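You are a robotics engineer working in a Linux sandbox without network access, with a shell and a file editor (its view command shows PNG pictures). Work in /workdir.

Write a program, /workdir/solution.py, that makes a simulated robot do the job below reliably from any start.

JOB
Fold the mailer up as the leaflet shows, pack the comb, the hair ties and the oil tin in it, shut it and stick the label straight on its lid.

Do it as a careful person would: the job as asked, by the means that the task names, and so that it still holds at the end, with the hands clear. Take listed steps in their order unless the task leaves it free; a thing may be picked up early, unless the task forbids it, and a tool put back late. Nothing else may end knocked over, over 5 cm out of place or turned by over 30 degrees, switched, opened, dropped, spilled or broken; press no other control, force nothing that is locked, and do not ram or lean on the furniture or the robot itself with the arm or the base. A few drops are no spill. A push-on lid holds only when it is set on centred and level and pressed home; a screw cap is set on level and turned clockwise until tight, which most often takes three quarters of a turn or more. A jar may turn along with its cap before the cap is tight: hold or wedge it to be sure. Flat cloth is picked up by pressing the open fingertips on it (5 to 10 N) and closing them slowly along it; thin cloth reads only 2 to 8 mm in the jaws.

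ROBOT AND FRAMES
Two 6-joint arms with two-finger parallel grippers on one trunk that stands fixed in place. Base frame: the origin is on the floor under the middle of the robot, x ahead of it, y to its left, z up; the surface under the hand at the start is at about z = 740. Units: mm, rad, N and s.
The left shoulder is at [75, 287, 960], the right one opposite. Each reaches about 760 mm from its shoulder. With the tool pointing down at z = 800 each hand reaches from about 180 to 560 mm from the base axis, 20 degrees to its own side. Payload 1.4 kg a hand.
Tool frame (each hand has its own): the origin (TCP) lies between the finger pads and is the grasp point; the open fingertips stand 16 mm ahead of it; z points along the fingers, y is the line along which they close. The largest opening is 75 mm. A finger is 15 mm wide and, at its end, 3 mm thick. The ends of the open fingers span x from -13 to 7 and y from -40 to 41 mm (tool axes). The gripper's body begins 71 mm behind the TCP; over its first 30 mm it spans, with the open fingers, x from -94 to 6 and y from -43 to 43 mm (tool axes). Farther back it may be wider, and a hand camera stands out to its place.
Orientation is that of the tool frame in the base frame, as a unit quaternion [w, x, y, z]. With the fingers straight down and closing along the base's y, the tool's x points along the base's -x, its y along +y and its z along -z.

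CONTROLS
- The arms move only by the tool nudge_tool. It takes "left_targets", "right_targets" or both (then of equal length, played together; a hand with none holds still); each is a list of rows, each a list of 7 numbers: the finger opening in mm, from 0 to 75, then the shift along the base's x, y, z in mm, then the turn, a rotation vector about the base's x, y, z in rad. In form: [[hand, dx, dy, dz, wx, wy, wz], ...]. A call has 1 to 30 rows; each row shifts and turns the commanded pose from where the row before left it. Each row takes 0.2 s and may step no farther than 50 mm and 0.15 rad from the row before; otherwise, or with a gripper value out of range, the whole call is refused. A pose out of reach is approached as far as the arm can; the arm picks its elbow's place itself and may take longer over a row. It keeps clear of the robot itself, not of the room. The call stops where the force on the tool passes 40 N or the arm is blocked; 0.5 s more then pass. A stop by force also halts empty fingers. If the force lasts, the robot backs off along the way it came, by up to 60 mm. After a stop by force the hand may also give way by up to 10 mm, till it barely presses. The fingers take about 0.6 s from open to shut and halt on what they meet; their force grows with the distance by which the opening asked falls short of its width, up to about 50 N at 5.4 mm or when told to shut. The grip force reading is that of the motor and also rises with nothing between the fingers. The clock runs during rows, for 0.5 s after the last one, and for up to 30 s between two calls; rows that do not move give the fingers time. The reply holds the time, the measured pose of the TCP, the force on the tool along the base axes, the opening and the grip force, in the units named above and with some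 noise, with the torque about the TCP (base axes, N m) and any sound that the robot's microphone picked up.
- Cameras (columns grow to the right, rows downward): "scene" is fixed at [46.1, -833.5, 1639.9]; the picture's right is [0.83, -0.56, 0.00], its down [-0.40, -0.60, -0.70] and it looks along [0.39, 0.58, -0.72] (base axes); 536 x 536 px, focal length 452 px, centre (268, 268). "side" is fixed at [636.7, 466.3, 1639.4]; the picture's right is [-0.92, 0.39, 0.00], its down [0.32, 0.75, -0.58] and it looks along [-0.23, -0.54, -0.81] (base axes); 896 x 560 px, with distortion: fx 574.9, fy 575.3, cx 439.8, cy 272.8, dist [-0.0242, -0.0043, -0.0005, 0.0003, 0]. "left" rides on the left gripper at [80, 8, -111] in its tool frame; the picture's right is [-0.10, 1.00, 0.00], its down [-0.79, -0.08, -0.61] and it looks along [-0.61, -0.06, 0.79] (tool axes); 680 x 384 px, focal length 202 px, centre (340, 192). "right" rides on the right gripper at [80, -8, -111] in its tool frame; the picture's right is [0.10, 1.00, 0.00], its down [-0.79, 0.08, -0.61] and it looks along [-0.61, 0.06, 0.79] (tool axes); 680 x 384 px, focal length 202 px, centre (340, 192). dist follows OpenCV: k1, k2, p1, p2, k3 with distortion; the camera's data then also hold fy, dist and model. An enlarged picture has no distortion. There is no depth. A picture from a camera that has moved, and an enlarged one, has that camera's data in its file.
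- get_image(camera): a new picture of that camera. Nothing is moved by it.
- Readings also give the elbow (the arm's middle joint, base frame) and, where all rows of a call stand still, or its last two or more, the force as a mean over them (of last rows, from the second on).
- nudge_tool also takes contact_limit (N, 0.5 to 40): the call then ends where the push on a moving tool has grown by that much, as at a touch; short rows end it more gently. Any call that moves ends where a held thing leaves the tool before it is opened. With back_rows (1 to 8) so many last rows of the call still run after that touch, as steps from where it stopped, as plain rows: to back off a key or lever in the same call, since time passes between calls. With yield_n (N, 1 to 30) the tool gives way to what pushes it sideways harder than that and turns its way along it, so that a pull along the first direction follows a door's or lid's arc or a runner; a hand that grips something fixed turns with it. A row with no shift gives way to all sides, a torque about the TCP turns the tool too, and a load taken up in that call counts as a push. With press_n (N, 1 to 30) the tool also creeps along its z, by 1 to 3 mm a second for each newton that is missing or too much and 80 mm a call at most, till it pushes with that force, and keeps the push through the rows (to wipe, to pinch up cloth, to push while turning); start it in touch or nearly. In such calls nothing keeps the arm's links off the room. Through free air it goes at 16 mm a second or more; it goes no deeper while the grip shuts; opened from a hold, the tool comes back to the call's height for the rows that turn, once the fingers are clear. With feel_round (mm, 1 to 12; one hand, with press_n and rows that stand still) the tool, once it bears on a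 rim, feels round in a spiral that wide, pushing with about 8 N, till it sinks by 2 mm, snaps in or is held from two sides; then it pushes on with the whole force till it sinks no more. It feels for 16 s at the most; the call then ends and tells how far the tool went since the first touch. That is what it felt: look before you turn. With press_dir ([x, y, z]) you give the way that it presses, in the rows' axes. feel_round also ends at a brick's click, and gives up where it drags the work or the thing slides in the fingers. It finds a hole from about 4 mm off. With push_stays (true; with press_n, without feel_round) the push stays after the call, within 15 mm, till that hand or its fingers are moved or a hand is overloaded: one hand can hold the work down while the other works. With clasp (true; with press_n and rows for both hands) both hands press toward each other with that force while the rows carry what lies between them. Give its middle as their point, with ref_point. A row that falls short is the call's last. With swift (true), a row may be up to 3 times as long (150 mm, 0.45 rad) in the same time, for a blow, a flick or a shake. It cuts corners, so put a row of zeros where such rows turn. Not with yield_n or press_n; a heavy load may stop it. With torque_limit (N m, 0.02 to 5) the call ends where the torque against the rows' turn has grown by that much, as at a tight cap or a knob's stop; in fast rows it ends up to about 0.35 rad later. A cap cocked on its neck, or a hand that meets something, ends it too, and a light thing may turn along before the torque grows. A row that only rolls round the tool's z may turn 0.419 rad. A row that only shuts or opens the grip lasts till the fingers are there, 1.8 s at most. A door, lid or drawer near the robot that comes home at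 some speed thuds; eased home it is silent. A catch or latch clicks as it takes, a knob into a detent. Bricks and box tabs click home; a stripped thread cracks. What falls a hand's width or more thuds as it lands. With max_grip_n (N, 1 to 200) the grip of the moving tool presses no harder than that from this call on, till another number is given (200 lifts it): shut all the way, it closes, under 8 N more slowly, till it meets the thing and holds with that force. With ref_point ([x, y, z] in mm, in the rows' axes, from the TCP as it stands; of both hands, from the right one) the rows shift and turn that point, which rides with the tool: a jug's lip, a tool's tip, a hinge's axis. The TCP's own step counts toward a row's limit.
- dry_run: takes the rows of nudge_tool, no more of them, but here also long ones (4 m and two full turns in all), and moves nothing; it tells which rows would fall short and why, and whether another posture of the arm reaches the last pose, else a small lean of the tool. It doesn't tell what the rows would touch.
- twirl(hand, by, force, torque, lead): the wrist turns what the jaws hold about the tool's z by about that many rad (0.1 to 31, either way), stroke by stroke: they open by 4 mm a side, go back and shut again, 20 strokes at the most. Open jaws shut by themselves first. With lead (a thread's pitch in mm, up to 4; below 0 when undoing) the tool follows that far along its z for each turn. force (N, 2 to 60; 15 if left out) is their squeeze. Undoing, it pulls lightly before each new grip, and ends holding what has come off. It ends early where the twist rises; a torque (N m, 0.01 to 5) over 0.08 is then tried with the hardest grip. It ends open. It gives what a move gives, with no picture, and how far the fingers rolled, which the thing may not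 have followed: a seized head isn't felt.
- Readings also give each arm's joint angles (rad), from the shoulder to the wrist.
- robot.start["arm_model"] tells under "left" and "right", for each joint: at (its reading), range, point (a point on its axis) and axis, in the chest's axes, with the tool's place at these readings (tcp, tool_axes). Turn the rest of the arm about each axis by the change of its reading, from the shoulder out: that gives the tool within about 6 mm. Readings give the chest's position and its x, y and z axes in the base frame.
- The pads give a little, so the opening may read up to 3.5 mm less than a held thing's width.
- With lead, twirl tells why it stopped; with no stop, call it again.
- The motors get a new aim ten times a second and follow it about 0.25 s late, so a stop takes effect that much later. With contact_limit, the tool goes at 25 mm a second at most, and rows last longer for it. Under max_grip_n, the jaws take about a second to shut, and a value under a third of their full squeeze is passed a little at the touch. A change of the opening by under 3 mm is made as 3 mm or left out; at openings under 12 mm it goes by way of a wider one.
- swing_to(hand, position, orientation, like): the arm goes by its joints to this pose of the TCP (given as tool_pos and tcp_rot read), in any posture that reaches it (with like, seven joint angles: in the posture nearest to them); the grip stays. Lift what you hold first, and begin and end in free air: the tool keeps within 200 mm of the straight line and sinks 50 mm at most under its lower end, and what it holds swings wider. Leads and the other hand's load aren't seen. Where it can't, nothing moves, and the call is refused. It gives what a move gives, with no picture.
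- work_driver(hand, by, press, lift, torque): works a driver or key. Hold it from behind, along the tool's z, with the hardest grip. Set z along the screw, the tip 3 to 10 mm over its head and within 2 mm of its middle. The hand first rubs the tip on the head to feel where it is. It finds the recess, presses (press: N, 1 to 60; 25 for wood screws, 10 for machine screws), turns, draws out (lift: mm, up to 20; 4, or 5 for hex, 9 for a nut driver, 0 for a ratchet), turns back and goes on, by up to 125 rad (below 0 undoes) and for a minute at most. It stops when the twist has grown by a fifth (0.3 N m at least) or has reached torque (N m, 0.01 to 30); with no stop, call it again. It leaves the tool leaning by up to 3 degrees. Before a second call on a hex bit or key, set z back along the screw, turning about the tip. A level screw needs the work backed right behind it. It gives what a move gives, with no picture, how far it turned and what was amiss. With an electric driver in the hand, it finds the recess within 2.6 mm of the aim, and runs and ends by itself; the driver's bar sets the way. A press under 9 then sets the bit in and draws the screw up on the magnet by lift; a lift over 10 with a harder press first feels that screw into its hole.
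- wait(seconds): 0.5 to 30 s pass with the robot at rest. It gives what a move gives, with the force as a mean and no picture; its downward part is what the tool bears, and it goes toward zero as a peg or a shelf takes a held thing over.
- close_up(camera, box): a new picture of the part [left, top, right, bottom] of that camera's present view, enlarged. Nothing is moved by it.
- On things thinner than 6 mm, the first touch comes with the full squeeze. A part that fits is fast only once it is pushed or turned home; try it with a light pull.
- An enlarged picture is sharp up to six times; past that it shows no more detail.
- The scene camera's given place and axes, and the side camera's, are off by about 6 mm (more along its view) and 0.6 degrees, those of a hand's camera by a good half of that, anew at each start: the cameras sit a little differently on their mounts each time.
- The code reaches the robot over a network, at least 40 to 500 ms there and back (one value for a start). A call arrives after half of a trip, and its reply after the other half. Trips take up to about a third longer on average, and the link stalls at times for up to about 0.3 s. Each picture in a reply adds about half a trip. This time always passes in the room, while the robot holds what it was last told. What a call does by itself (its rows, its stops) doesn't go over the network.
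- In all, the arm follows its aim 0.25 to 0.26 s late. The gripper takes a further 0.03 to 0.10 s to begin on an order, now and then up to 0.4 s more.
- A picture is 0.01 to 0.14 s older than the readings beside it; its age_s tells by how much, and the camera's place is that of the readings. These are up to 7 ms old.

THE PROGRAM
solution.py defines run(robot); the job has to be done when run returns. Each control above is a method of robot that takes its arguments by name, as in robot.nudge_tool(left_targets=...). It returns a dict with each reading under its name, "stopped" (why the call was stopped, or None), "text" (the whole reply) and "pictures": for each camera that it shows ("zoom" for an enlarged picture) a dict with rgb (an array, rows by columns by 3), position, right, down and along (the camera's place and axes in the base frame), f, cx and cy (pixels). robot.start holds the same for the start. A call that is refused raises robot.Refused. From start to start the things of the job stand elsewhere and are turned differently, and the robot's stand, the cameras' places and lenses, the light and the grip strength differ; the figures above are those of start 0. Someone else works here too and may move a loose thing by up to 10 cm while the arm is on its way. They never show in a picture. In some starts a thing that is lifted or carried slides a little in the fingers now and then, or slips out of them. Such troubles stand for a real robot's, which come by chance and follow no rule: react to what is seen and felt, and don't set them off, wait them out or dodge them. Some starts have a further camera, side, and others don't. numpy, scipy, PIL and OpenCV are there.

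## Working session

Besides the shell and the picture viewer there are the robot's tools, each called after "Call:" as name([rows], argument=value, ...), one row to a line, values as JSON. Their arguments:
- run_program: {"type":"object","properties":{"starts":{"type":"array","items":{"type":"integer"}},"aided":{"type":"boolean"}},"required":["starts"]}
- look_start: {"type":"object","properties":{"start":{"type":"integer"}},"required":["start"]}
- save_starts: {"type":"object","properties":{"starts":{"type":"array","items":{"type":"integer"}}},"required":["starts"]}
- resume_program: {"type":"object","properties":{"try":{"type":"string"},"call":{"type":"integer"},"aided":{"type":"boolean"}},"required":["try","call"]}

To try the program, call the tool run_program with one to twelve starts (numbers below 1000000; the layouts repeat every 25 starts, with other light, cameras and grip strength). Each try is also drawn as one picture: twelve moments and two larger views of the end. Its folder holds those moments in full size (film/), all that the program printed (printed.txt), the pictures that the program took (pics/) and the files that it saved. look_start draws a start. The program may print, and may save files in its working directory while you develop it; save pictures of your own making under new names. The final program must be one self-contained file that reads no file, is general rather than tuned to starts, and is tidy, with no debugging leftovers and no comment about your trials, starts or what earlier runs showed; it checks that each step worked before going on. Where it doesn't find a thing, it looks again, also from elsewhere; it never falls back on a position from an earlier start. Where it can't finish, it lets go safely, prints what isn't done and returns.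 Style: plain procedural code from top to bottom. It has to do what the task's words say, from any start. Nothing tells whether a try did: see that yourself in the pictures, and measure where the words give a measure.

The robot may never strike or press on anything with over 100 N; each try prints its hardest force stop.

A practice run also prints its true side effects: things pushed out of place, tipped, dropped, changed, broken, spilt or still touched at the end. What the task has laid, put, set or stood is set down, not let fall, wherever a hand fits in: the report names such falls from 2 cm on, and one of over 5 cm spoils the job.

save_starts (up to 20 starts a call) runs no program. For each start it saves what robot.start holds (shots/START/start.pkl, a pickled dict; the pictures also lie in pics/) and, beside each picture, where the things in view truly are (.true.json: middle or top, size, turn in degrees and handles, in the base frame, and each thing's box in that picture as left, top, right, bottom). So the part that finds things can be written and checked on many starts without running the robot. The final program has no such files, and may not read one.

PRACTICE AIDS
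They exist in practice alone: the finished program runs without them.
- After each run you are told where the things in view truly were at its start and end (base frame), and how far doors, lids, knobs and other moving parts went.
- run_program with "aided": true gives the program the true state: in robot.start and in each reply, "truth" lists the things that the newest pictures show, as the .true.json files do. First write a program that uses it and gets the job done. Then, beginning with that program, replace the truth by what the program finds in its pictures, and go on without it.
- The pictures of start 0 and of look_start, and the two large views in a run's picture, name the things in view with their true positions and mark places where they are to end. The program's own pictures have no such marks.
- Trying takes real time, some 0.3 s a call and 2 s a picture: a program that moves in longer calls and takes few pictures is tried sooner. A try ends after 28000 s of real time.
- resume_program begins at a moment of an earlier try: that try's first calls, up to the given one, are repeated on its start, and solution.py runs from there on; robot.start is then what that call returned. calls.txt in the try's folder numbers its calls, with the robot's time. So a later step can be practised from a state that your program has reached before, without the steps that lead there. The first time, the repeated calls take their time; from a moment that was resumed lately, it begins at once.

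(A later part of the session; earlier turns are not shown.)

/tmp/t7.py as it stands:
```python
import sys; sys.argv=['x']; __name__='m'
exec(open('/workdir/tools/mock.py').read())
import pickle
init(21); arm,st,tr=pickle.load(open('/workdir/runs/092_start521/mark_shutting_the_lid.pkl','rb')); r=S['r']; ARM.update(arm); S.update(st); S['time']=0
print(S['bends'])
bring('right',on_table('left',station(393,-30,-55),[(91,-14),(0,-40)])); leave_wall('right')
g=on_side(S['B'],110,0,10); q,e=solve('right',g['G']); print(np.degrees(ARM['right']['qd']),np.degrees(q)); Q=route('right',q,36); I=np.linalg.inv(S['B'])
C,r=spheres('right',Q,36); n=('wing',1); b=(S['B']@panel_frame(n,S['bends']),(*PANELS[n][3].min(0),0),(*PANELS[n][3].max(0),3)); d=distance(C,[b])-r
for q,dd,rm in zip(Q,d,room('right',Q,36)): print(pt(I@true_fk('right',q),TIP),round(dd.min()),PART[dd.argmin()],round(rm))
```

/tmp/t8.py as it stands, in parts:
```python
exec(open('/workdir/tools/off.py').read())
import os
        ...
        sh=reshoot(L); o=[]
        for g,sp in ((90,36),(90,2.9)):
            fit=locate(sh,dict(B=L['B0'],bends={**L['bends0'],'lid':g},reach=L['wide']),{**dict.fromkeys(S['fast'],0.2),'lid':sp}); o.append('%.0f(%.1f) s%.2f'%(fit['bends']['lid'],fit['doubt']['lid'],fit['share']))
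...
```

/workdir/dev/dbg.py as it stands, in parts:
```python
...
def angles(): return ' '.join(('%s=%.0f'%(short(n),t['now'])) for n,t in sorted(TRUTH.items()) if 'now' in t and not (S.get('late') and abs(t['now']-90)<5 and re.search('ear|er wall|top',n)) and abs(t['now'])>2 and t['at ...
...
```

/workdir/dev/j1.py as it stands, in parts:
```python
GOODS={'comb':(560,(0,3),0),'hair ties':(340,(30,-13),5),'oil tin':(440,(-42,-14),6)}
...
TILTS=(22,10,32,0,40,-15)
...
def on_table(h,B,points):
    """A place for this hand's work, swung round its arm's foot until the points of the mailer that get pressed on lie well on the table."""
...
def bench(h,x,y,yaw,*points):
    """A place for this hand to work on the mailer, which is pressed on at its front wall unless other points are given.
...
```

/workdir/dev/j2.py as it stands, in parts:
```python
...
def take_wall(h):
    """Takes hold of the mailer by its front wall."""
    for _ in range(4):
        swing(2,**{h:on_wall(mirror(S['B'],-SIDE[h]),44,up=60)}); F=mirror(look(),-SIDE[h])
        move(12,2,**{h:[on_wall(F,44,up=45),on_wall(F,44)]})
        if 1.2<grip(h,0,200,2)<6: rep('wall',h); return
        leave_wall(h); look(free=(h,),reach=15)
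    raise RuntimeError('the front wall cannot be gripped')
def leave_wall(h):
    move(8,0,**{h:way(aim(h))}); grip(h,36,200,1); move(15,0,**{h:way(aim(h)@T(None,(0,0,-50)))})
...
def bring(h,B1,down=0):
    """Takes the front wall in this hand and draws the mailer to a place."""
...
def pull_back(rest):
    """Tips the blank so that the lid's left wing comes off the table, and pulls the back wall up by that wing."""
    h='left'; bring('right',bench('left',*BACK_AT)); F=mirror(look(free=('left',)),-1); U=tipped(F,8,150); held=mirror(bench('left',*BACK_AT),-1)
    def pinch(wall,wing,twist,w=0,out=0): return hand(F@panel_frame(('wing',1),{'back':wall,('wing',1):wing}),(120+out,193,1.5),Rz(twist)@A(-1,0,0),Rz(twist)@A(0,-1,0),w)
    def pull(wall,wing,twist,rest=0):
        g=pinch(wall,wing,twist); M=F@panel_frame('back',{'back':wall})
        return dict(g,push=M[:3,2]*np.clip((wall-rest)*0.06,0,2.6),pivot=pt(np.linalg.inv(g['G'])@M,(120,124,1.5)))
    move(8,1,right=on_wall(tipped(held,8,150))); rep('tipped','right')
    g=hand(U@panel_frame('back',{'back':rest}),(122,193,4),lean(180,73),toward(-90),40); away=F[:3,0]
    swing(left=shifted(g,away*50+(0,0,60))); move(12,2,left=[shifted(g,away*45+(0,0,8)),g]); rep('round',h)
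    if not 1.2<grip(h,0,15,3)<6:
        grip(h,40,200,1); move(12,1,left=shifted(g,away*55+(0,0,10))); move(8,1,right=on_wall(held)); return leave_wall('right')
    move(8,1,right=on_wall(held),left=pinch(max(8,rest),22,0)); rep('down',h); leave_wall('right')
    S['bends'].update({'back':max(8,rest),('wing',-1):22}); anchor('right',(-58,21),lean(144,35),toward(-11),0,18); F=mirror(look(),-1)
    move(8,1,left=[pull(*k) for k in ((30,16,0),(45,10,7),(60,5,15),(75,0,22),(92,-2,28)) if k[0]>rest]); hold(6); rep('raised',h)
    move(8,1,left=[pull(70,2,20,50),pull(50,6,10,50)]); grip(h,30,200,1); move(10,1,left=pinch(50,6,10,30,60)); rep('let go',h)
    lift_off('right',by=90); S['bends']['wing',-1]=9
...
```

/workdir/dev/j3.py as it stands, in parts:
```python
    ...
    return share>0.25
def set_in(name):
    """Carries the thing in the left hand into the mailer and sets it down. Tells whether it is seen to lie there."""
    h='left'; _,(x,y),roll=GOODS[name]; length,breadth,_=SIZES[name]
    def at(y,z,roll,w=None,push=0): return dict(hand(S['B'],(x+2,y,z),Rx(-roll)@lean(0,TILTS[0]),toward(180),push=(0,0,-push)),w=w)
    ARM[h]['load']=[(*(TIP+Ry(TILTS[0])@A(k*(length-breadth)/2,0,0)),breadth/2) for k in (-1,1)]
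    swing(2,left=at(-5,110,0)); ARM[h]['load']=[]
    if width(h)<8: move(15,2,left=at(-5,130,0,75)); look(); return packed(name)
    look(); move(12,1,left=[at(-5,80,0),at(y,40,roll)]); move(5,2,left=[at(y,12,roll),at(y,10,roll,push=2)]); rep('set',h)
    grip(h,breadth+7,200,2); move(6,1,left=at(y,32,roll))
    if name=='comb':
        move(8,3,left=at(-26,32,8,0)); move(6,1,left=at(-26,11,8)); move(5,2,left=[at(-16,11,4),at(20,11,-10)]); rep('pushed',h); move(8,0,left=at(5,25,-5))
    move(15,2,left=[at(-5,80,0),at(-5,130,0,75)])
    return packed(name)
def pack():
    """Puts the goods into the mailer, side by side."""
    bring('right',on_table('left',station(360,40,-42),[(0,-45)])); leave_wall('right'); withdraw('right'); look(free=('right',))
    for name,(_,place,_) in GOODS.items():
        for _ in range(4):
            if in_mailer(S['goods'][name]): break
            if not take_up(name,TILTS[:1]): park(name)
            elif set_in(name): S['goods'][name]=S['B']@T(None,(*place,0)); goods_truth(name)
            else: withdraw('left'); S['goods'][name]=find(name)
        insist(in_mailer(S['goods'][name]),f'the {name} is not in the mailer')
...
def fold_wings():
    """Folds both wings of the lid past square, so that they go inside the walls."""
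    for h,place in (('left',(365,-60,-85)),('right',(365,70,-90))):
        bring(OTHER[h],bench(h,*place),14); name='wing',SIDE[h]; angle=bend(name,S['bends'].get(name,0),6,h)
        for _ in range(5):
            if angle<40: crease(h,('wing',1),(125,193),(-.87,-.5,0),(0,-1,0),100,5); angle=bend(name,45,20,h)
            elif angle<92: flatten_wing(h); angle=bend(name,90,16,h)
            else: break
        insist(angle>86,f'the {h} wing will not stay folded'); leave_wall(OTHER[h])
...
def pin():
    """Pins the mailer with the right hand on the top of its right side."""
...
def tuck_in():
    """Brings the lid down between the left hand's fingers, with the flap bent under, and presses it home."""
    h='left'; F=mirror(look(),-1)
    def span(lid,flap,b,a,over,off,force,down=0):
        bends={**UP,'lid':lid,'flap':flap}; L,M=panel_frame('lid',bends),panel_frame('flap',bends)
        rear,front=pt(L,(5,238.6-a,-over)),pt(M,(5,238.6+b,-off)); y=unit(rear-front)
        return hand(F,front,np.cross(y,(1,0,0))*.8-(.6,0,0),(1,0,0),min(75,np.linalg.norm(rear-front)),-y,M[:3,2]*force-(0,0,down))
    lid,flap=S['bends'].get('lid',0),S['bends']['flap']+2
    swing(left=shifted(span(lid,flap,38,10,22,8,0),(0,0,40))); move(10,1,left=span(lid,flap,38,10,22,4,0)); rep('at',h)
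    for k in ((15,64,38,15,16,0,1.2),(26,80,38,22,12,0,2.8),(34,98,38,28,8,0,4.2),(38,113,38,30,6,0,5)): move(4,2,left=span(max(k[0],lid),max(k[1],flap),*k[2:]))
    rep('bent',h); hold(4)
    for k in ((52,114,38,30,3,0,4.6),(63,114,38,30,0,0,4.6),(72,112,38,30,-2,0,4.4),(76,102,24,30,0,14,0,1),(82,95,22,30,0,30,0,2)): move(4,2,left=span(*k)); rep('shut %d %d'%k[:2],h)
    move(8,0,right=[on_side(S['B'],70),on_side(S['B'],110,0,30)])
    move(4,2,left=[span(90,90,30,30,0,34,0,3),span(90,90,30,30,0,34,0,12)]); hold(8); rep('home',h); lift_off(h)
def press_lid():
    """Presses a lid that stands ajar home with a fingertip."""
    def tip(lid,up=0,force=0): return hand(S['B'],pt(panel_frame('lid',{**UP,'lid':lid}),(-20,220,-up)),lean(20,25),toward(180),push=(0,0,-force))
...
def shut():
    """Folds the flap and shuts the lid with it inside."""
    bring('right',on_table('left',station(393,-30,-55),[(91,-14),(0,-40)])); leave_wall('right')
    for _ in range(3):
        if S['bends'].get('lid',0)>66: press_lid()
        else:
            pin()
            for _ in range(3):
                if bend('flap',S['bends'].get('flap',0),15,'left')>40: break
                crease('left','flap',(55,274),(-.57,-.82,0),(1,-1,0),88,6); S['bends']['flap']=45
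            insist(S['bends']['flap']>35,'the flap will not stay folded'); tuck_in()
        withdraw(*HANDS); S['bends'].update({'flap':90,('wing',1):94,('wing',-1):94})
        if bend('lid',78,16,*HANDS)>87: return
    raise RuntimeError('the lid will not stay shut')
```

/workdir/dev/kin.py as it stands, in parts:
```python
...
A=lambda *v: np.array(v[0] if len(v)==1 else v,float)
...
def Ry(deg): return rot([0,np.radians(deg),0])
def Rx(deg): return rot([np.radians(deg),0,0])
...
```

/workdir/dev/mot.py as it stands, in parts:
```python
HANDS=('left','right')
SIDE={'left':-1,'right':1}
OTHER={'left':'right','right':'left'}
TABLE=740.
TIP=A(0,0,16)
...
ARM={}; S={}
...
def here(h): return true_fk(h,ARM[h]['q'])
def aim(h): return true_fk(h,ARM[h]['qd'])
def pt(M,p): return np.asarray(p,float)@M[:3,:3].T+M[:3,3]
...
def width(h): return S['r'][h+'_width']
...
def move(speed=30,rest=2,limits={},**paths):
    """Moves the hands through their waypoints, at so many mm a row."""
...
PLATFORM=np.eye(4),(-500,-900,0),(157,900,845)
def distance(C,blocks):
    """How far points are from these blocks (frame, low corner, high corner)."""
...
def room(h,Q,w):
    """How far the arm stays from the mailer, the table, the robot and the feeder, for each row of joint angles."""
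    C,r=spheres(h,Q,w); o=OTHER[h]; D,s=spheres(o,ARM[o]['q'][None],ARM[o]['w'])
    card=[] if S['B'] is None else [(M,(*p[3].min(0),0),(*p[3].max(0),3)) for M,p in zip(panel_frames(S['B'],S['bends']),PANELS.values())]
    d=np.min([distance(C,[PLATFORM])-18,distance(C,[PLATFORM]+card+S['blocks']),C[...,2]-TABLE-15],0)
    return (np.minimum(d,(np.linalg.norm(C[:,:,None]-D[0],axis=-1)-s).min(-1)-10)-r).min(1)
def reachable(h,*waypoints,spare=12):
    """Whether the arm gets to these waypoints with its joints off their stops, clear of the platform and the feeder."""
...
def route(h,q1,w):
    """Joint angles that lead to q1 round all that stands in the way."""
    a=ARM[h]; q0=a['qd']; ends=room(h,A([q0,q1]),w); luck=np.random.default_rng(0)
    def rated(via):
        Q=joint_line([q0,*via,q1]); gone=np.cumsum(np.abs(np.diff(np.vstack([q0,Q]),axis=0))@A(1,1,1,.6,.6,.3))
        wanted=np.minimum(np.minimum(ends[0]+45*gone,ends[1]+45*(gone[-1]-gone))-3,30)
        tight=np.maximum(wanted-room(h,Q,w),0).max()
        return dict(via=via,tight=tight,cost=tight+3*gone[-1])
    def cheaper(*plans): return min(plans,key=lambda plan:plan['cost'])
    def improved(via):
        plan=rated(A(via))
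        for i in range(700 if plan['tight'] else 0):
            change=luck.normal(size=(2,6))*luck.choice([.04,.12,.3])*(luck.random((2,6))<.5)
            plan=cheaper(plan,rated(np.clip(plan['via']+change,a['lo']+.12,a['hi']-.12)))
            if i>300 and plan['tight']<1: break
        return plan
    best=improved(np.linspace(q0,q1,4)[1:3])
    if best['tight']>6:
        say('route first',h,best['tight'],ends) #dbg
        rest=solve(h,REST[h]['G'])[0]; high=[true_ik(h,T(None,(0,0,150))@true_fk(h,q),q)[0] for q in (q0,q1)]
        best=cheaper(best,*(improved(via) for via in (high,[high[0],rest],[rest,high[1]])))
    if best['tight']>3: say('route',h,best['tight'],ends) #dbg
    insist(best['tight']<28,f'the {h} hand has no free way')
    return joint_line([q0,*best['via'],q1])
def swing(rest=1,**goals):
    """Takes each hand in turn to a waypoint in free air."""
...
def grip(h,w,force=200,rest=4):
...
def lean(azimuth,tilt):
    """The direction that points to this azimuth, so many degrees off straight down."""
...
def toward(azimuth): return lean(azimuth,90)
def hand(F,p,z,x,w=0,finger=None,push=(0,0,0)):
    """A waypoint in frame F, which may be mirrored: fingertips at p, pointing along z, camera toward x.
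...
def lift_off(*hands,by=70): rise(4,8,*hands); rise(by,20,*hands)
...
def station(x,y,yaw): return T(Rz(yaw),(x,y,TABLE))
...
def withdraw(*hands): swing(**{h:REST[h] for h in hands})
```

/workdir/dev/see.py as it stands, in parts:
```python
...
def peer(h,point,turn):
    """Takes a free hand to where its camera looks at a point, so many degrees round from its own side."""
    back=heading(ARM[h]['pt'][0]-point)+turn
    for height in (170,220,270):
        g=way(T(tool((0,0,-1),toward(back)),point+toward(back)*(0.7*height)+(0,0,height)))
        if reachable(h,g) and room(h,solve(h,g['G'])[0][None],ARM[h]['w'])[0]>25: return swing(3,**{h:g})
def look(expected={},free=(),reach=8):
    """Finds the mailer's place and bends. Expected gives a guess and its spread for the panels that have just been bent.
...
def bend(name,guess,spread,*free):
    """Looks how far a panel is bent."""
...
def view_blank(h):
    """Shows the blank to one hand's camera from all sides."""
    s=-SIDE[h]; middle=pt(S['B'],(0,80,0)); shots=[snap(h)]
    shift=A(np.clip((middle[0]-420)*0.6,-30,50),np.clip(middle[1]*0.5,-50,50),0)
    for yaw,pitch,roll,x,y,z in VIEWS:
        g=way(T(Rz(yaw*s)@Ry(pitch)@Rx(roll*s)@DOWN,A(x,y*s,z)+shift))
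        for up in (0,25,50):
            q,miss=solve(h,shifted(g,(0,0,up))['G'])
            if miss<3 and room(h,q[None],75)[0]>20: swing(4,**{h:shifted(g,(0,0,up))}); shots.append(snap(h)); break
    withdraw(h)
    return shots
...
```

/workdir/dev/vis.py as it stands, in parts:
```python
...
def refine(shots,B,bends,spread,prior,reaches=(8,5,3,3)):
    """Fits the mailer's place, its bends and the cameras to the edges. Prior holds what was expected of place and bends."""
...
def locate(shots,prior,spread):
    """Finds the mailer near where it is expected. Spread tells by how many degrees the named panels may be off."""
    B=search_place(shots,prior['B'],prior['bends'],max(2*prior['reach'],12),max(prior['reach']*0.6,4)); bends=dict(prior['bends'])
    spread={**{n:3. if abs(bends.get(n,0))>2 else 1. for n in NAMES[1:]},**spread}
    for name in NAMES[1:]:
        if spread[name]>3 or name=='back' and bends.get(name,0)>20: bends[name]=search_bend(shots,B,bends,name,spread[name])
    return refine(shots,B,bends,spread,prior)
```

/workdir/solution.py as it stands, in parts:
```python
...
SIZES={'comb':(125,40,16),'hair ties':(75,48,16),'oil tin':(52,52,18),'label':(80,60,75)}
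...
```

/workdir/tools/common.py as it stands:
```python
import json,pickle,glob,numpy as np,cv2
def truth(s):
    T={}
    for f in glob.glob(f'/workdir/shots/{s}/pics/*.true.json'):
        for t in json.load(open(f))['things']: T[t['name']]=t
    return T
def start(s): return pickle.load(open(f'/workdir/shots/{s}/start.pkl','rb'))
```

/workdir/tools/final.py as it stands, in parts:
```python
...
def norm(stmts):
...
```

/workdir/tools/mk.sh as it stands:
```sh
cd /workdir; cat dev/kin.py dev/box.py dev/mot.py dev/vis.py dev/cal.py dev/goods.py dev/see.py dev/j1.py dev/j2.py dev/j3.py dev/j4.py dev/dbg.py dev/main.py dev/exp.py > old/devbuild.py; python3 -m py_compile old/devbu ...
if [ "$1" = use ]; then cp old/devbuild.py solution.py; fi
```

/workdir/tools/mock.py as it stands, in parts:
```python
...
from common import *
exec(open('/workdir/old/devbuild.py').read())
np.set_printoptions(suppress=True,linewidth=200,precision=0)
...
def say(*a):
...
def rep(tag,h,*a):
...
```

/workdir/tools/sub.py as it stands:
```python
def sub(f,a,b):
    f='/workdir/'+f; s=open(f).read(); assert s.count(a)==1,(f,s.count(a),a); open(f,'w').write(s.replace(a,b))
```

```bash
cd /workdir && python3 - <<'E'
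import sys; sys.path.insert(0,'tools')
from sub import sub
sub('dev/vis.py',"    return refine(shots,B,bends,spread,prior)\ndef","    starts=[bends,prior['bends']] if spread['lid']>3 else [bends]\n    return max((refine(shots,B,start,spread,prior) for start in starts),key=lambda fit:fit['share'])\ndef") if open('dev/vis.py').read().count("    return refine(shots,B,bends,spread,prior)\ndef") else sub('dev/vis.py',"    return refine(shots,B,bends,spread,prior)","    starts=[bends,prior['bends']] if spread['lid']>3 else [bends]\n    return max((refine(shots,B,start,spread,prior) for start in starts),key=lambda fit:fit['share'])")
# room by obstacle
sub('dev/mot.py','''    """How far the arm stays from the mailer, the table, the robot and the feeder, for each row of joint angles."""''','''    """How far the arm stays from the robot, the table, each panel and each block, for each row of joint angles."""''')
sub('dev/mot.py','''    d=np.min([distance(C,[PLATFORM])-18,distance(C,[PLATFORM]+card+S['blocks']),C[...,2]-TABLE-15],0)
    return (np.minimum(d,(np.linalg.norm(C[:,:,None]-D[0],axis=-1)-s).min(-1)-10)-r).min(1)
''','''    apart=[distance(C,[PLATFORM])-18,(np.linalg.norm(C[:,:,None]-D[0],axis=-1)-s).min(-1)-10,C[...,2]-TABLE-15]
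    return (A(apart+[distance(C,[block]) for block in card+S['blocks']])-r).min(2).T
''')
sub('dev/mot.py',"gone=np.cumsum(np.abs(np.diff(np.vstack([q0,Q]),axis=0))@A(1,1,1,.6,.6,.3))","gone=np.cumsum(np.abs(np.diff(np.vstack([q0,Q]),axis=0))@A(1,1,1,.6,.6,.3))[:,None]")
sub('dev/mot.py',"cost=tight+3*gone[-1])","cost=tight+3*gone.max())")
sub('dev/mot.py',"say('route first',h,best['tight'],ends)","say('route first',h,best['tight'],ends.min(1))")
sub('dev/mot.py',"say('route',h,best['tight'],ends)","say('route',h,best['tight'],ends.min(1),[f.name for f in traceback.extract_stack()][-4:-2])")
sub('dev/see.py',"ARM[h]['w'])[0]>25","ARM[h]['w']).min()>25")
sub('dev/see.py',"room(h,q[None],75)[0]>20","room(h,q[None],75).min()>20")
sub('dev/j2.py',"toward(-11),0,18)","toward(-11),0,15)")
# wings, shut
sub('dev/j3.py','''        bring(OTHER[h],bench(h,*place),14); name='wing',SIDE[h]; angle=bend(name,S['bends'].get(name,0),6,h)
''','''        name='wing',SIDE[h]
        if S['bends'].get(name,0)>86: continue
        bring(OTHER[h],bench(h,*place),14); angle=bend(name,S['bends'].get(name,0),6,h)
''')
sub('dev/j3.py','''    for k in ((52,114,38,30,3,0,4.6),(63,114,38,30,0,0,4.6),(72,112,38,30,-2,0,4.4),(76,102,24,30,0,14,0,1),(82,95,22,30,0,30,0,2)): move(4,2,left=span(*k)); rep('shut %d %d'%k[:2],h)
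''','''    for k in ((52,114,38,30,3,0,4.6),(63,114,38,30,0,0,4.6),(72,112,38,30,-2,0,4.4),(76,102,24,30,0,14,0,1),(82,95,22,30,0,30,0,2)):
        move(4,2,left=span(*k)); rep('shut %d %d'%k[:2],h)
        if math.dist(pt(here(h),TIP),pt(aim(h),TIP))>42:
            move(8,1,left=[span(38,100,38,30,8,10,0),span(15,64,38,15,20,10,0)]); return lift_off(*HANDS,by=50)
''')
sub('dev/j3.py','''    bring('right',on_table('left',station(393,-30,-55),[(91,-14),(0,-40)])); leave_wall('right')
    for _ in range(3):
        if S['bends'].get('lid',0)>66: press_lid()
        else:
            pin()
''','''    for _ in range(4):
        if S['bends'].get('lid',0)<30:
            fold_wings(); bring('right',on_table('left',station(393,-30,-55),[(91,-14),(0,-40)])); leave_wall('right')
        if S['bends'].get('lid',0)>66: press_lid()
        else:
            pin()
''')
sub('dev/j3.py','''        if bend('lid',78,16,*HANDS)>87: return
''','''        if bend('lid',90,36,*HANDS)>87: return
        if S['bends']['lid']<66: look({'flap':(90,16),('wing',1):(90,12),('wing',-1):(90,12)},HANDS)
''')
E
sh tools/mk.sh; sed -i 's/((90,36),(90,2.9))/((90,36),)/' /tmp/t8.py && python3 /tmp/t8.py | awk '{printf "%s %s %s | ",$3,$4,$5}'; echo; python3 /tmp/t7.py | tail -22
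```

```text
91.2 ['89(0.2) s0.85'] | 91.1 ['90(0.1) s0.87'] | 91.1 ['89(0.2) s0.86'] | 91.2 ['90(0.1) s0.82'] | 91.1 ['90(0.2) s0.81'] | None ['90(0.2) s0.91'] | None ['89(0.3) s0.88'] | 91.1 ['90(0.1) s0.89'] | 91.0 ['89(0.3) s0.88'] | 91.2 ['89(0.2) s0.89'] | 91.0 ['90(0.1) s0.87'] | 91.1 ['90(0.3) s0.90'] | 91.1 ['90(0.2) s0.85'] | 80.4 ['81(0.2) s0.83'] | 80.7 ['81(0.2) s0.83'] | 80.6 ['81(0.2) s0.84'] | 80.6 ['81(0.2) s0.82'] | 10.7 ['78(0.7) s0.09'] | 10.7 ['12(0.3) s0.83'] | 91.1 ['90(0.1) s0.87'] | 91.1 ['89(0.3) s0.89'] | 91.2 ['90(0.3) s0.90'] | 91.1 ['90(0.3) s0.83'] | 
{'front': np.float64(90.01566413726415), 'back': np.float64(89.80865412233373), 'lid': np.float64(-2.2231946352199277), 'flap': np.float64(0.0), ('front ear', 1): np.float64(90.0), ('back ear', 1): np.float64(89.99999093991921), ('outer', 1): np.float64(89.97705233636412), ('top', 1): np.float64(89.99693552330761), ('inner', 1): np.float64(89.99999968784373), ('wing', 1): np.float64(97.93548251917527), ('front ear', -1): np.float64(89.99998985028074), ('back ear', -1): np.float64(89.99999932860526), ('outer', -1): np.float64(89.96986740144608), ('top', -1): np.float64(90.00071985403082), ('inner', -1): np.float64(89.99999939555074), ('wing', -1): np.float64(91.23986290113038)}
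[  25.   28.  100.   52.   66. -106.] [ 10.  34.  97.  31.  43. -14.]Traceback (most recent call last):
  File "/tmp/t7.py", line 9, in <module>
    for q,dd,rm in zip(Q,d,room('right',Q,36)): print(pt(I@true_fk('right',q),TIP),round(dd.min()),PART[dd.argmin()],round(rm))
                                                                                                                     ~~~~~^^^^
TypeError: type numpy.ndarray doesn't define __round__ method
```

```bash
cd /workdir && python3 - <<'E'
import sys; sys.path.insert(0,'tools')
from sub import sub
s=open('dev/j3.py').read(); a=s.index("def set_in"); b=s.index("    grip(h,breadth+7")
s=s[:a]+'''def set_in(name):
    """Carries the thing in the left hand to the mailer, lifts it over the side and sets it down. Tells whether it is seen to lie there."""
    h='left'; _,(x,y),roll=GOODS[name]; length,breadth,_=SIZES[name]; beside=-128-length/2
    def at(y,z,roll,w=None,push=0,x=x): return dict(hand(S['B'],(x+2,y,z),Rx(-roll)@lean(0,TILTS[0]),toward(180),push=(0,0,-push)),w=w)
    ARM[h]['load']=[(*(TIP+Ry(TILTS[0])@A(k*(length-breadth)/2,0,0)),breadth/2) for k in (-1,1)]
    swing(2,left=at(-15,60,0,x=beside)); ARM[h]['load']=[]; look()
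    if width(h)<8: return False
    move(18,1,left=[at(-15,95,0,x=beside),at(-5,92,0),at(-5,75,0),at(y,40,roll)]); move(5,2,left=[at(y,12,roll),at(y,10,roll,push=2)]); rep('set',h)
'''+s[b:]
open('dev/j3.py','w').write(s)
sub('dev/j3.py',"station(360,40,-42),[(0,-45)]","station(410,70,-65),[(0,-45)]")
sub('dev/j3.py',"else: withdraw('left'); S['goods']","else: withdraw('left'); grip('left',75); S['goods']")
E
sh tools/mk.sh; sed -i 's/round(rm))/round(rm.min()))/' /tmp/t7.py; python3 /tmp/t7.py | tail -22 | tr '\n' '|'; echo; (time python3 tools/mock.py 'clear_table,raise_front,raise_back,fold_sides,pack,fold_wings,shut,stick_label' 0 2 9 11 21 23) 2>&1 | grep -v "pinch label\|leaflet" | cut -c1-170
```

```text
{'front': np.float64(90.01566413726415), 'back': np.float64(89.80865412233373), 'lid': np.float64(-2.2231946352199277), 'flap': np.float64(0.0), ('front ear', 1): np.float64(90.0), ('back ear', 1): np.float64(89.99999093991921), ('outer', 1): np.float64(89.97705233636412), ('top', 1): np.float64(89.99693552330761), ('inner', 1): np.float64(89.99999968784373), ('wing', 1): np.float64(97.93548251917527), ('front ear', -1): np.float64(89.99998985028074), ('back ear', -1): np.float64(89.99999932860526), ('outer', -1): np.float64(89.96986740144608), ('top', -1): np.float64(90.00071985403082), ('inner', -1): np.float64(89.99999939555074), ('wing', -1): np.float64(91.23986290113038)}|[  25.   28.  100.   52.   66. -106.] [ 10.  34.  97.  31.  43. -14.]|[ 81. -67.  94.] 29 tip 23|[ 84. -72. 100.] 31 tip 28|[ 87. -77. 106.] 30 tip 30|[ 89. -82. 112.] 30 tip 30|[ 91. -87. 118.] 32 tip 32|[ 92. -91. 124.] 36 tip 33|[ 93. -96. 131.] 41 tip 28|[ 85. -93. 131.] 38 tip 24|[ 78. -91. 132.] 36 tip 20|[ 70. -88. 133.] 34 tip 16|[ 62. -84. 136.] 33 tip 12|[ 55. -80. 139.] 32 tip 8|[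 48. -75. 143.] 31 tip 3|[ 41. -71. 148.] 31 tip -1|[ 36. -65. 154.] 31 tip -5|[ 51. -51. 143.] 30 tip -17|[ 67. -38. 131.] 24 tip -27|[ 84. -26. 121.] 15 tip -34|[101. -14. 110.] 15 tip -34|
layout 0
layout 2
layout 9
  curl_side:under        r  j(32, 'r', 3) plat 66 arm 264 link (29, 'r', 'cam', 'table') block (4, 'r', 'body', 'feeder')
layout 11
layout 21
   route right 5.985630521903211 [103. -22.] ['fold_ears', 'sweep_ear']
layout 23

real	2m4.629s
user	2m4.736s
sys	0m0.052s
```

```bash
cd /workdir && V=1 S=1 python3 tools/mock.py "clear_table();S.update(B=station(385,-65,-88),bends={**UP,**side_bends(1,90,90,90),**side_bends(-1,90,90,90),**{(n,s):90 for n in ('front ear','back ear') for s in (1,-1)}});pack()" 0 11 2>&1 | grep -A12 "drag right" | cut -c1-170; grep -n "begin(robot,steps)" -A4 dev/dbg.py | head -3; for s in 511 513 521 523; do grep -h "MARK packing" runs/092_start$s/out.txt; done
```

```text
  drag right [410.  70.] -65
  drag:dragged           r [ 39.  40.  93.  40.  69. -75.] j(43, 'r', 6) plat 121 arm 236 link (-27, 'r', 'motor', 'flap') block (114, 'r', 'cam', 'label')
  take_up:got comb       l [-18.  56.  73.  29.  87.  -7.] j(17, 'r', 4) plat 150 arm 237 link (31, 'r', 'motor', 'flap') block (142, 'r', 'tip', 'label')
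  set_in:set             l [ 31.  38. 106.  18.  78. -32.] j(21, 'l', 4) plat 79 arm 251 link (-12, 'l', 'motor', 'flap') block (233, 'l', 'motor', 'leaflet')
  set_in:pushed          l [ 33.  36. 110.  10.  86. -33.] j(62, 'l', 4) plat 173 arm 270 link (-12, 'l', 'motor', 'flap') block (233, 'l', 'motor', 'leaflet')
  take_up:got hair ties  l [-30.  23. 134.   2.  83. -19.] j(41, 'l', 3) plat 42 arm 192 link (2, 'l', 'motor', 'flap') block (233, 'l', 'tip', 'leaflet')
  set_in:set             l [ 33.  43.  97.  24.  75. -29.] j(31, 'l', 3) plat 42 arm 229 link (-11, 'l', 'motor', 'flap') block (204, 'l', 'motor', 'leaflet')
  take_up:got oil tin    l [-22.  35. 113.  10.  90.  -0.] j(45, 'l', 4) plat 138 arm 100 link (-11, 'l', 'motor', 'flap') block (181, 'l', 'tip', 'leaflet')
  set_in:set             l [ 27.  33. 114.  18.  72. -35.] j(40, 'l', 3) plat 95 arm 284 link (-19, 'l', 'motor', 'flap') block (273, 'l', 'motor', 'leaflet')
  cpu 5 time 196 [array([413.,  71., -65.]), array([411.,  37., -65.]), array([380., 102., -65.])]
layout 11
  take_up:got oil tin    l [-58.  43.  98.  40.  90.   0.] j(18, 'l', 4) plat 31 arm 507 link (96, 'l', 'body', 'table') block (252, 'l', 'motor', 'leaflet')
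  put_aside:set oil tin  l [-21.  52.  80.  48.  90. -11.] j(35, 'l', 4) plat 38 arm 588 link (95, 'l', 'body', 'table') block (207, 'l', 'motor', 'leaflet')
--
  drag right [410.  70.] -65
  drag:dragged           r [ 39.  40.  93.  40.  69. -75.] j(43, 'r', 6) plat 121 arm 236 link (-27, 'r', 'motor', 'flap') block (253, 'r', 'tip', 'feeder')
  take_up:got comb       l [-18.  56.  73.  29.  87.  -7.] j(17, 'r', 4) plat 150 arm 237 link (31, 'r', 'motor', 'flap') block (141, 'l', 'tip', 'leaflet')
  set_in:set             l [ 31.  38. 106.  18.  78. -32.] j(20, 'l', 4) plat 77 arm 251 link (-12, 'l', 'motor', 'flap') block (144, 'l', 'tip', 'leaflet')
  set_in:pushed          l [ 33.  36. 110.  10.  86. -33.] j(62, 'l', 4) plat 173 arm 270 link (-12, 'l', 'motor', 'flap') block (200, 'l', 'tip', 'feeder')
  take_up:got hair ties  l [-30.  23. 134.   2.  83. -19.] j(41, 'l', 3) plat 42 arm 188 link (2, 'l', 'motor', 'flap') block (183, 'l', 'tip', 'leaflet')
  set_in:set             l [ 33.  43.  97.  24.  75. -28.] j(31, 'l', 3) plat 42 arm 229 link (-11, 'l', 'motor', 'flap') block (196, 'l', 'tip', 'feeder')
  take_up:got oil tin    l [-22.  35. 113.  10.  90.   0.] j(45, 'l', 4) plat 138 arm 103 link (-11, 'l', 'motor', 'flap') block (102, 'l', 'tip', 'leaflet')
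  set_in:set             l [ 27.  33. 114.  18.  72. -35.] j(34, 'l', 3) plat 72 arm 284 link (-19, 'l', 'motor', 'flap') block (225, 'l', 'tip', 'feeder')
  cpu 4 time 193 [array([413.,  71., -65.]), array([411.,  37., -65.]), array([380., 102., -65.])]
46:def begin(robot,steps):
47-    if 'arm_model' in robot.start and robot.start['clock']<1: setup(robot); S['calls']=-1; note(robot.start); return 0
48-    arm,st,tr=pickle.load(open('/workdir/runs/%s/mark_%s.pkl'%(OPT['run'],OPT['from'].replace(' ','_')),'rb')); ARM.update(arm); S.update({'fast':{},**st},robot=robot,r=robot.start,npic=0); TRUTH.update(tr)
491/771 MARK packing cpu 30 22:10:44
521/873 MARK packing cpu 30 22:13:56
579/930 MARK packing cpu 34 22:15:23
548/859 MARK packing cpu 33 22:12:38
```

```bash
cd /workdir && for st in "360,40,-42" "400,55,-55" "410,70,-65"; do sed "s/station(410,70,-65)/station($st)/" old/devbuild.py > /tmp/db.py; sed 's#/workdir/old/devbuild.py#/tmp/db.py#' tools/mock.py > /tmp/mock2.py; echo $st; V=1 S=1 python3 /tmp/mock2.py "clear_table();S.update(B=station(385,-65,-88),bends={**UP,'lid':-2,**side_bends(1,90,90,90),**side_bends(-1,90,90,90),**{(n,s):90 for n in ('front ear','back ear') for s in (1,-1)}});pack()" 0 2>&1 | grep "set_in" | cut -c1-130; done; grep -h "set l\|pushed l \[.*w 0.0" runs/092_start5{00,07,08}/out.txt | grep "bw=" | cut -c1-130
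```

```text
360,40,-42
   route left 5.438214753082235 [  2. -17.] ['pack', 'set_in']
  set_in:set             l [ 40.  33. 115.  10.  89.  -2.] j(18, 'l', 3) plat 21 arm 214 link (20, 'l', 'cam', 'outer-') block (25
  set_in:pushed          l [ 43.  33. 115.   9. 100.  -3.] j(60, 'l', 3) plat 85 arm 216 link (19, 'l', 'cam', 'top-') block (258,
  set_in:set             l [ 40.  38. 106.  14.  85.   0.] j(23, 'l', 3) plat 24 arm 199 link (11, 'l', 'cam', 'top-') block (229,
  set_in:set             l [ 40.  27. 127.   5.  84.   0.] j(14, 'l', 4) plat 24 arm 239 link (21, 'l', 'motor', 'flap') block (29
400,55,-55
  set_in:set             l [ 34.  37. 107.  15.  82. -19.] j(24, 'l', 3) plat 51 arm 236 link (5, 'l', 'motor', 'flap') block (232
  set_in:pushed          l [ 36.  36. 110.   9.  92. -21.] j(65, 'l', 3) plat 145 arm 250 link (5, 'l', 'motor', 'flap') block (23
  set_in:set             l [ 36.  42.  98.  20.  78. -16.] j(30, 'l', 3) plat 42 arm 218 link (6, 'l', 'motor', 'flap') block (203
  set_in:set             l [ 31.  32. 118.  12.  76. -20.] j(30, 'l', 3) plat 68 arm 264 link (0, 'l', 'motor', 'flap') block (272
410,70,-65
  set_in:set             l [ 31.  38. 106.  18.  78. -32.] j(20, 'l', 4) plat 72 arm 251 link (-7, 'l', 'motor', 'flap') block (23
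  set_in:pushed          l [ 33.  36. 110.  10.  86. -33.] j(62, 'l', 4) plat 173 arm 270 link (-7, 'l', 'motor', 'flap') block (2
  set_in:set             l [ 33.  43.  97.  24.  75. -29.] j(37, 'l', 3) plat 42 arm 229 link (-6, 'l', 'motor', 'flap') block (20
  set_in:set             l [ 27.  33. 114.  18.  72. -35.] j(39, 'l', 4) plat 68 arm 284 link (-14, 'l', 'motor', 'flap') block (2
316/471 pushed l [18 21 41] e [-2  2 -1] F [0 3 4] w 0.0 o [ 0 -1 -5] B [0 0 0] bw=137 fw=88 lbe=-2 rbe=-2 rfe=-14
557/913 set l [1 1 8] e [-1 -2 -2] F [0 0 6] w 39.2 o [-3 -3 -1] B [1 1 0] bw=89 fw=89
562/924 pushed l [ 5 18 13] e [ 3 -2  2] F [-1 -1  3] w 0.0 o [-2 -3  0] B [2 3 0] bw=89 fw=89
583/961 set l [ 32 -15   9] e [ 0 -2 -1] F [ 0 -1  6] w 47.2 o [-2 -4  0] B [1 0 0] bw=89 fw=89
603/997 set l [-40 -15  14] e [ 0 -1  4] F [-2  0  7] w 51.0 o [-3 -4  0] B [1 0 0] bw=89 fw=89
347/638 pushed l [16 20 39] e [-4  2 -3] F [1 5 3] w 0.0 o [-2 -5 -9] B [-1  0  0] bw=136 fw=88 rfe=-13
591/1154 set l [-6  4  5] e [-8  1 -5] F [-1 -1  6] w 39.2 o [-3 -2  1] B [-1  0  0] bw=89 fw=89 liw=98 lwt=81 riw=98
596/1167 pushed l [ 2 21 10] e [ 0  1 -1] F [1 1 1] w 0.0 o [-3 -2  1] B [0 7 0] bw=89 fw=89 liw=98 lwt=81 riw=98
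616/1208 set l [ 30 -12  11] e [-2  1  1] F [0 0 6] w 47.0 o [-3 -3  2] B [-1  0  0] bw=89 fw=89 liw=98 riw=98 rwt=81
640/1258 set l [-43 -13  10] e [-3  1  0] F [-1 -1  6] w 51.4 o [-3 -4  2] B [0 2 0] bw=89 fw=89 liw=98 lwt=81 riw=98
339/476 pushed l [17 20 40] e [-3  1 -2] F [0 4 4] w 0.0 o [-4 -2 -8] B [0 1 0] bw=138 fw=88 lbe=-3 rbe=-3 rfe=-15
583/905 set l [-5  1  5] e [-7 -2 -5] F [0 0 2] w 39.2 o [-2 -2  0] B [0 2 0] bw=89 fw=89 liw=98 lwt=82
588/914 pushed l [ 3 18 11] e [ 1 -2  0] F [0 0 2] w 0.0 o [-2 -3  1] B [1 5 0] bw=89 fw=89 liw=98 lwt=82
608/948 set l [ 30 -17   8] e [-2 -4 -2] F [1 0 7] w 47.2 o [-3 -4  0] B [1 1 0] bw=89 fw=89 liw=98
630/985 set l [-43 -17  10] e [-3 -3  0] F [0 0 6] w 51.5 o [-3 -5  1] B [0 1 0] bw=89 fw=89 liw=98 lwt=82
```

```bash
cd /workdir && sed -i 's/station(410,70,-65),\[(0,-45)\]/station(415,25,-50),[(0,-45)]/' dev/j3.py && sh tools/mk.sh use && V=1 S=1 python3 tools/mock.py "clear_table();S.update(B=station(385,-65,-88),bends={**UP,'lid':-2,**side_bends(1,90,90,90),**side_bends(-1,90,90,90),**{(n,s):90 for n in ('front ear','back ear') for s in (1,-1)}});pack()" 0 11 9 2>&1 | grep "set_in\|route\|drag\|FAIL" | cut -c1-170
```

```text
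  drag right [415.  25.] -50
  drag:dragged           r [  31.   42.   89.   51.   68. -100.] j(18, 'r', 6) plat 121 arm 286 link (-34, 'r', 'motor', 'flap') block (94, 'r', 'cam', 'label')
  set_in:set             l [ 37.  42.  99.  18.  85. -12.] j(29, 'l', 4) plat 46 arm 214 link (12, 'l', 'motor', 'flap') block (203, 'l', 'motor', 'leaflet')
  set_in:pushed          l [ 39.  41. 101.  14.  95. -14.] j(65, 'l', 4) plat 152 arm 222 link (12, 'l', 'motor', 'flap') block (203, 'l', 'motor', 'leaflet')
  set_in:set             l [ 37.  48.  88.  23.  81. -10.] j(35, 'l', 3) plat 42 arm 200 link (11, 'l', 'cam', 'top-') block (173, 'l', 'motor', 'leaflet')
  set_in:set             l [ 35.  36. 111.  14.  79. -12.] j(36, 'l', 4) plat 65 arm 237 link (8, 'l', 'motor', 'flap') block (243, 'l', 'motor', 'leaflet')
  drag right [429.  44.] -47
  drag:dragged           r [  32.   48.   78.   56.   68. -102.] j(16, 'r', 6) plat 121 arm 272 link (-34, 'r', 'motor', 'flap') block (204, 'r', 'cam', 'label')
  set_in:set             l [ 34.  42.  99.  18.  85. -12.] j(30, 'l', 3) plat 48 arm 236 link (12, 'l', 'motor', 'flap') block (144, 'l', 'tip', 'leaflet')
  set_in:pushed          l [ 36.  41. 101.  14.  95. -14.] j(65, 'l', 4) plat 161 arm 246 link (12, 'l', 'motor', 'flap') block (177, 'l', 'tip', 'feeder')
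  set_in:set             l [ 35.  47.  88.  23.  81. -10.] j(35, 'l', 3) plat 42 arm 224 link (11, 'l', 'cam', 'top-') block (166, 'l', 'tip', 'feeder')
  set_in:set             l [ 32.  36. 111.  14.  79. -12.] j(38, 'l', 3) plat 66 arm 256 link (8, 'l', 'motor', 'flap') block (209, 'l', 'tip', 'feeder')
  drag right [415.  25.] -50
  drag:dragged           r [  31.   42.   89.   51.   68. -100.] j(18, 'r', 6) plat 121 arm 286 link (-34, 'r', 'motor', 'flap') block (26, 'r', 'cam', 'leaflet')
  set_in:set             l [ 37.  42.  99.  18.  85. -12.] j(29, 'l', 4) plat 46 arm 214 link (12, 'l', 'motor', 'flap') block (93, 'l', 'motor', 'leaflet')
  set_in:pushed          l [ 39.  41. 101.  14.  95. -14.] j(65, 'l', 4) plat 152 arm 222 link (12, 'l', 'motor', 'flap') block (92, 'l', 'motor', 'leaflet')
  set_in:set             l [ 38.  47.  88.  23.  81. -10.] j(35, 'l', 3) plat 42 arm 200 link (11, 'l', 'cam', 'top-') block (62, 'l', 'motor', 'leaflet')
  set_in:set             l [ 35.  36. 111.  14.  79. -12.] j(36, 'l', 4) plat 65 arm 237 link (8, 'l', 'motor', 'flap') block (134, 'l', 'motor', 'leaflet')
```

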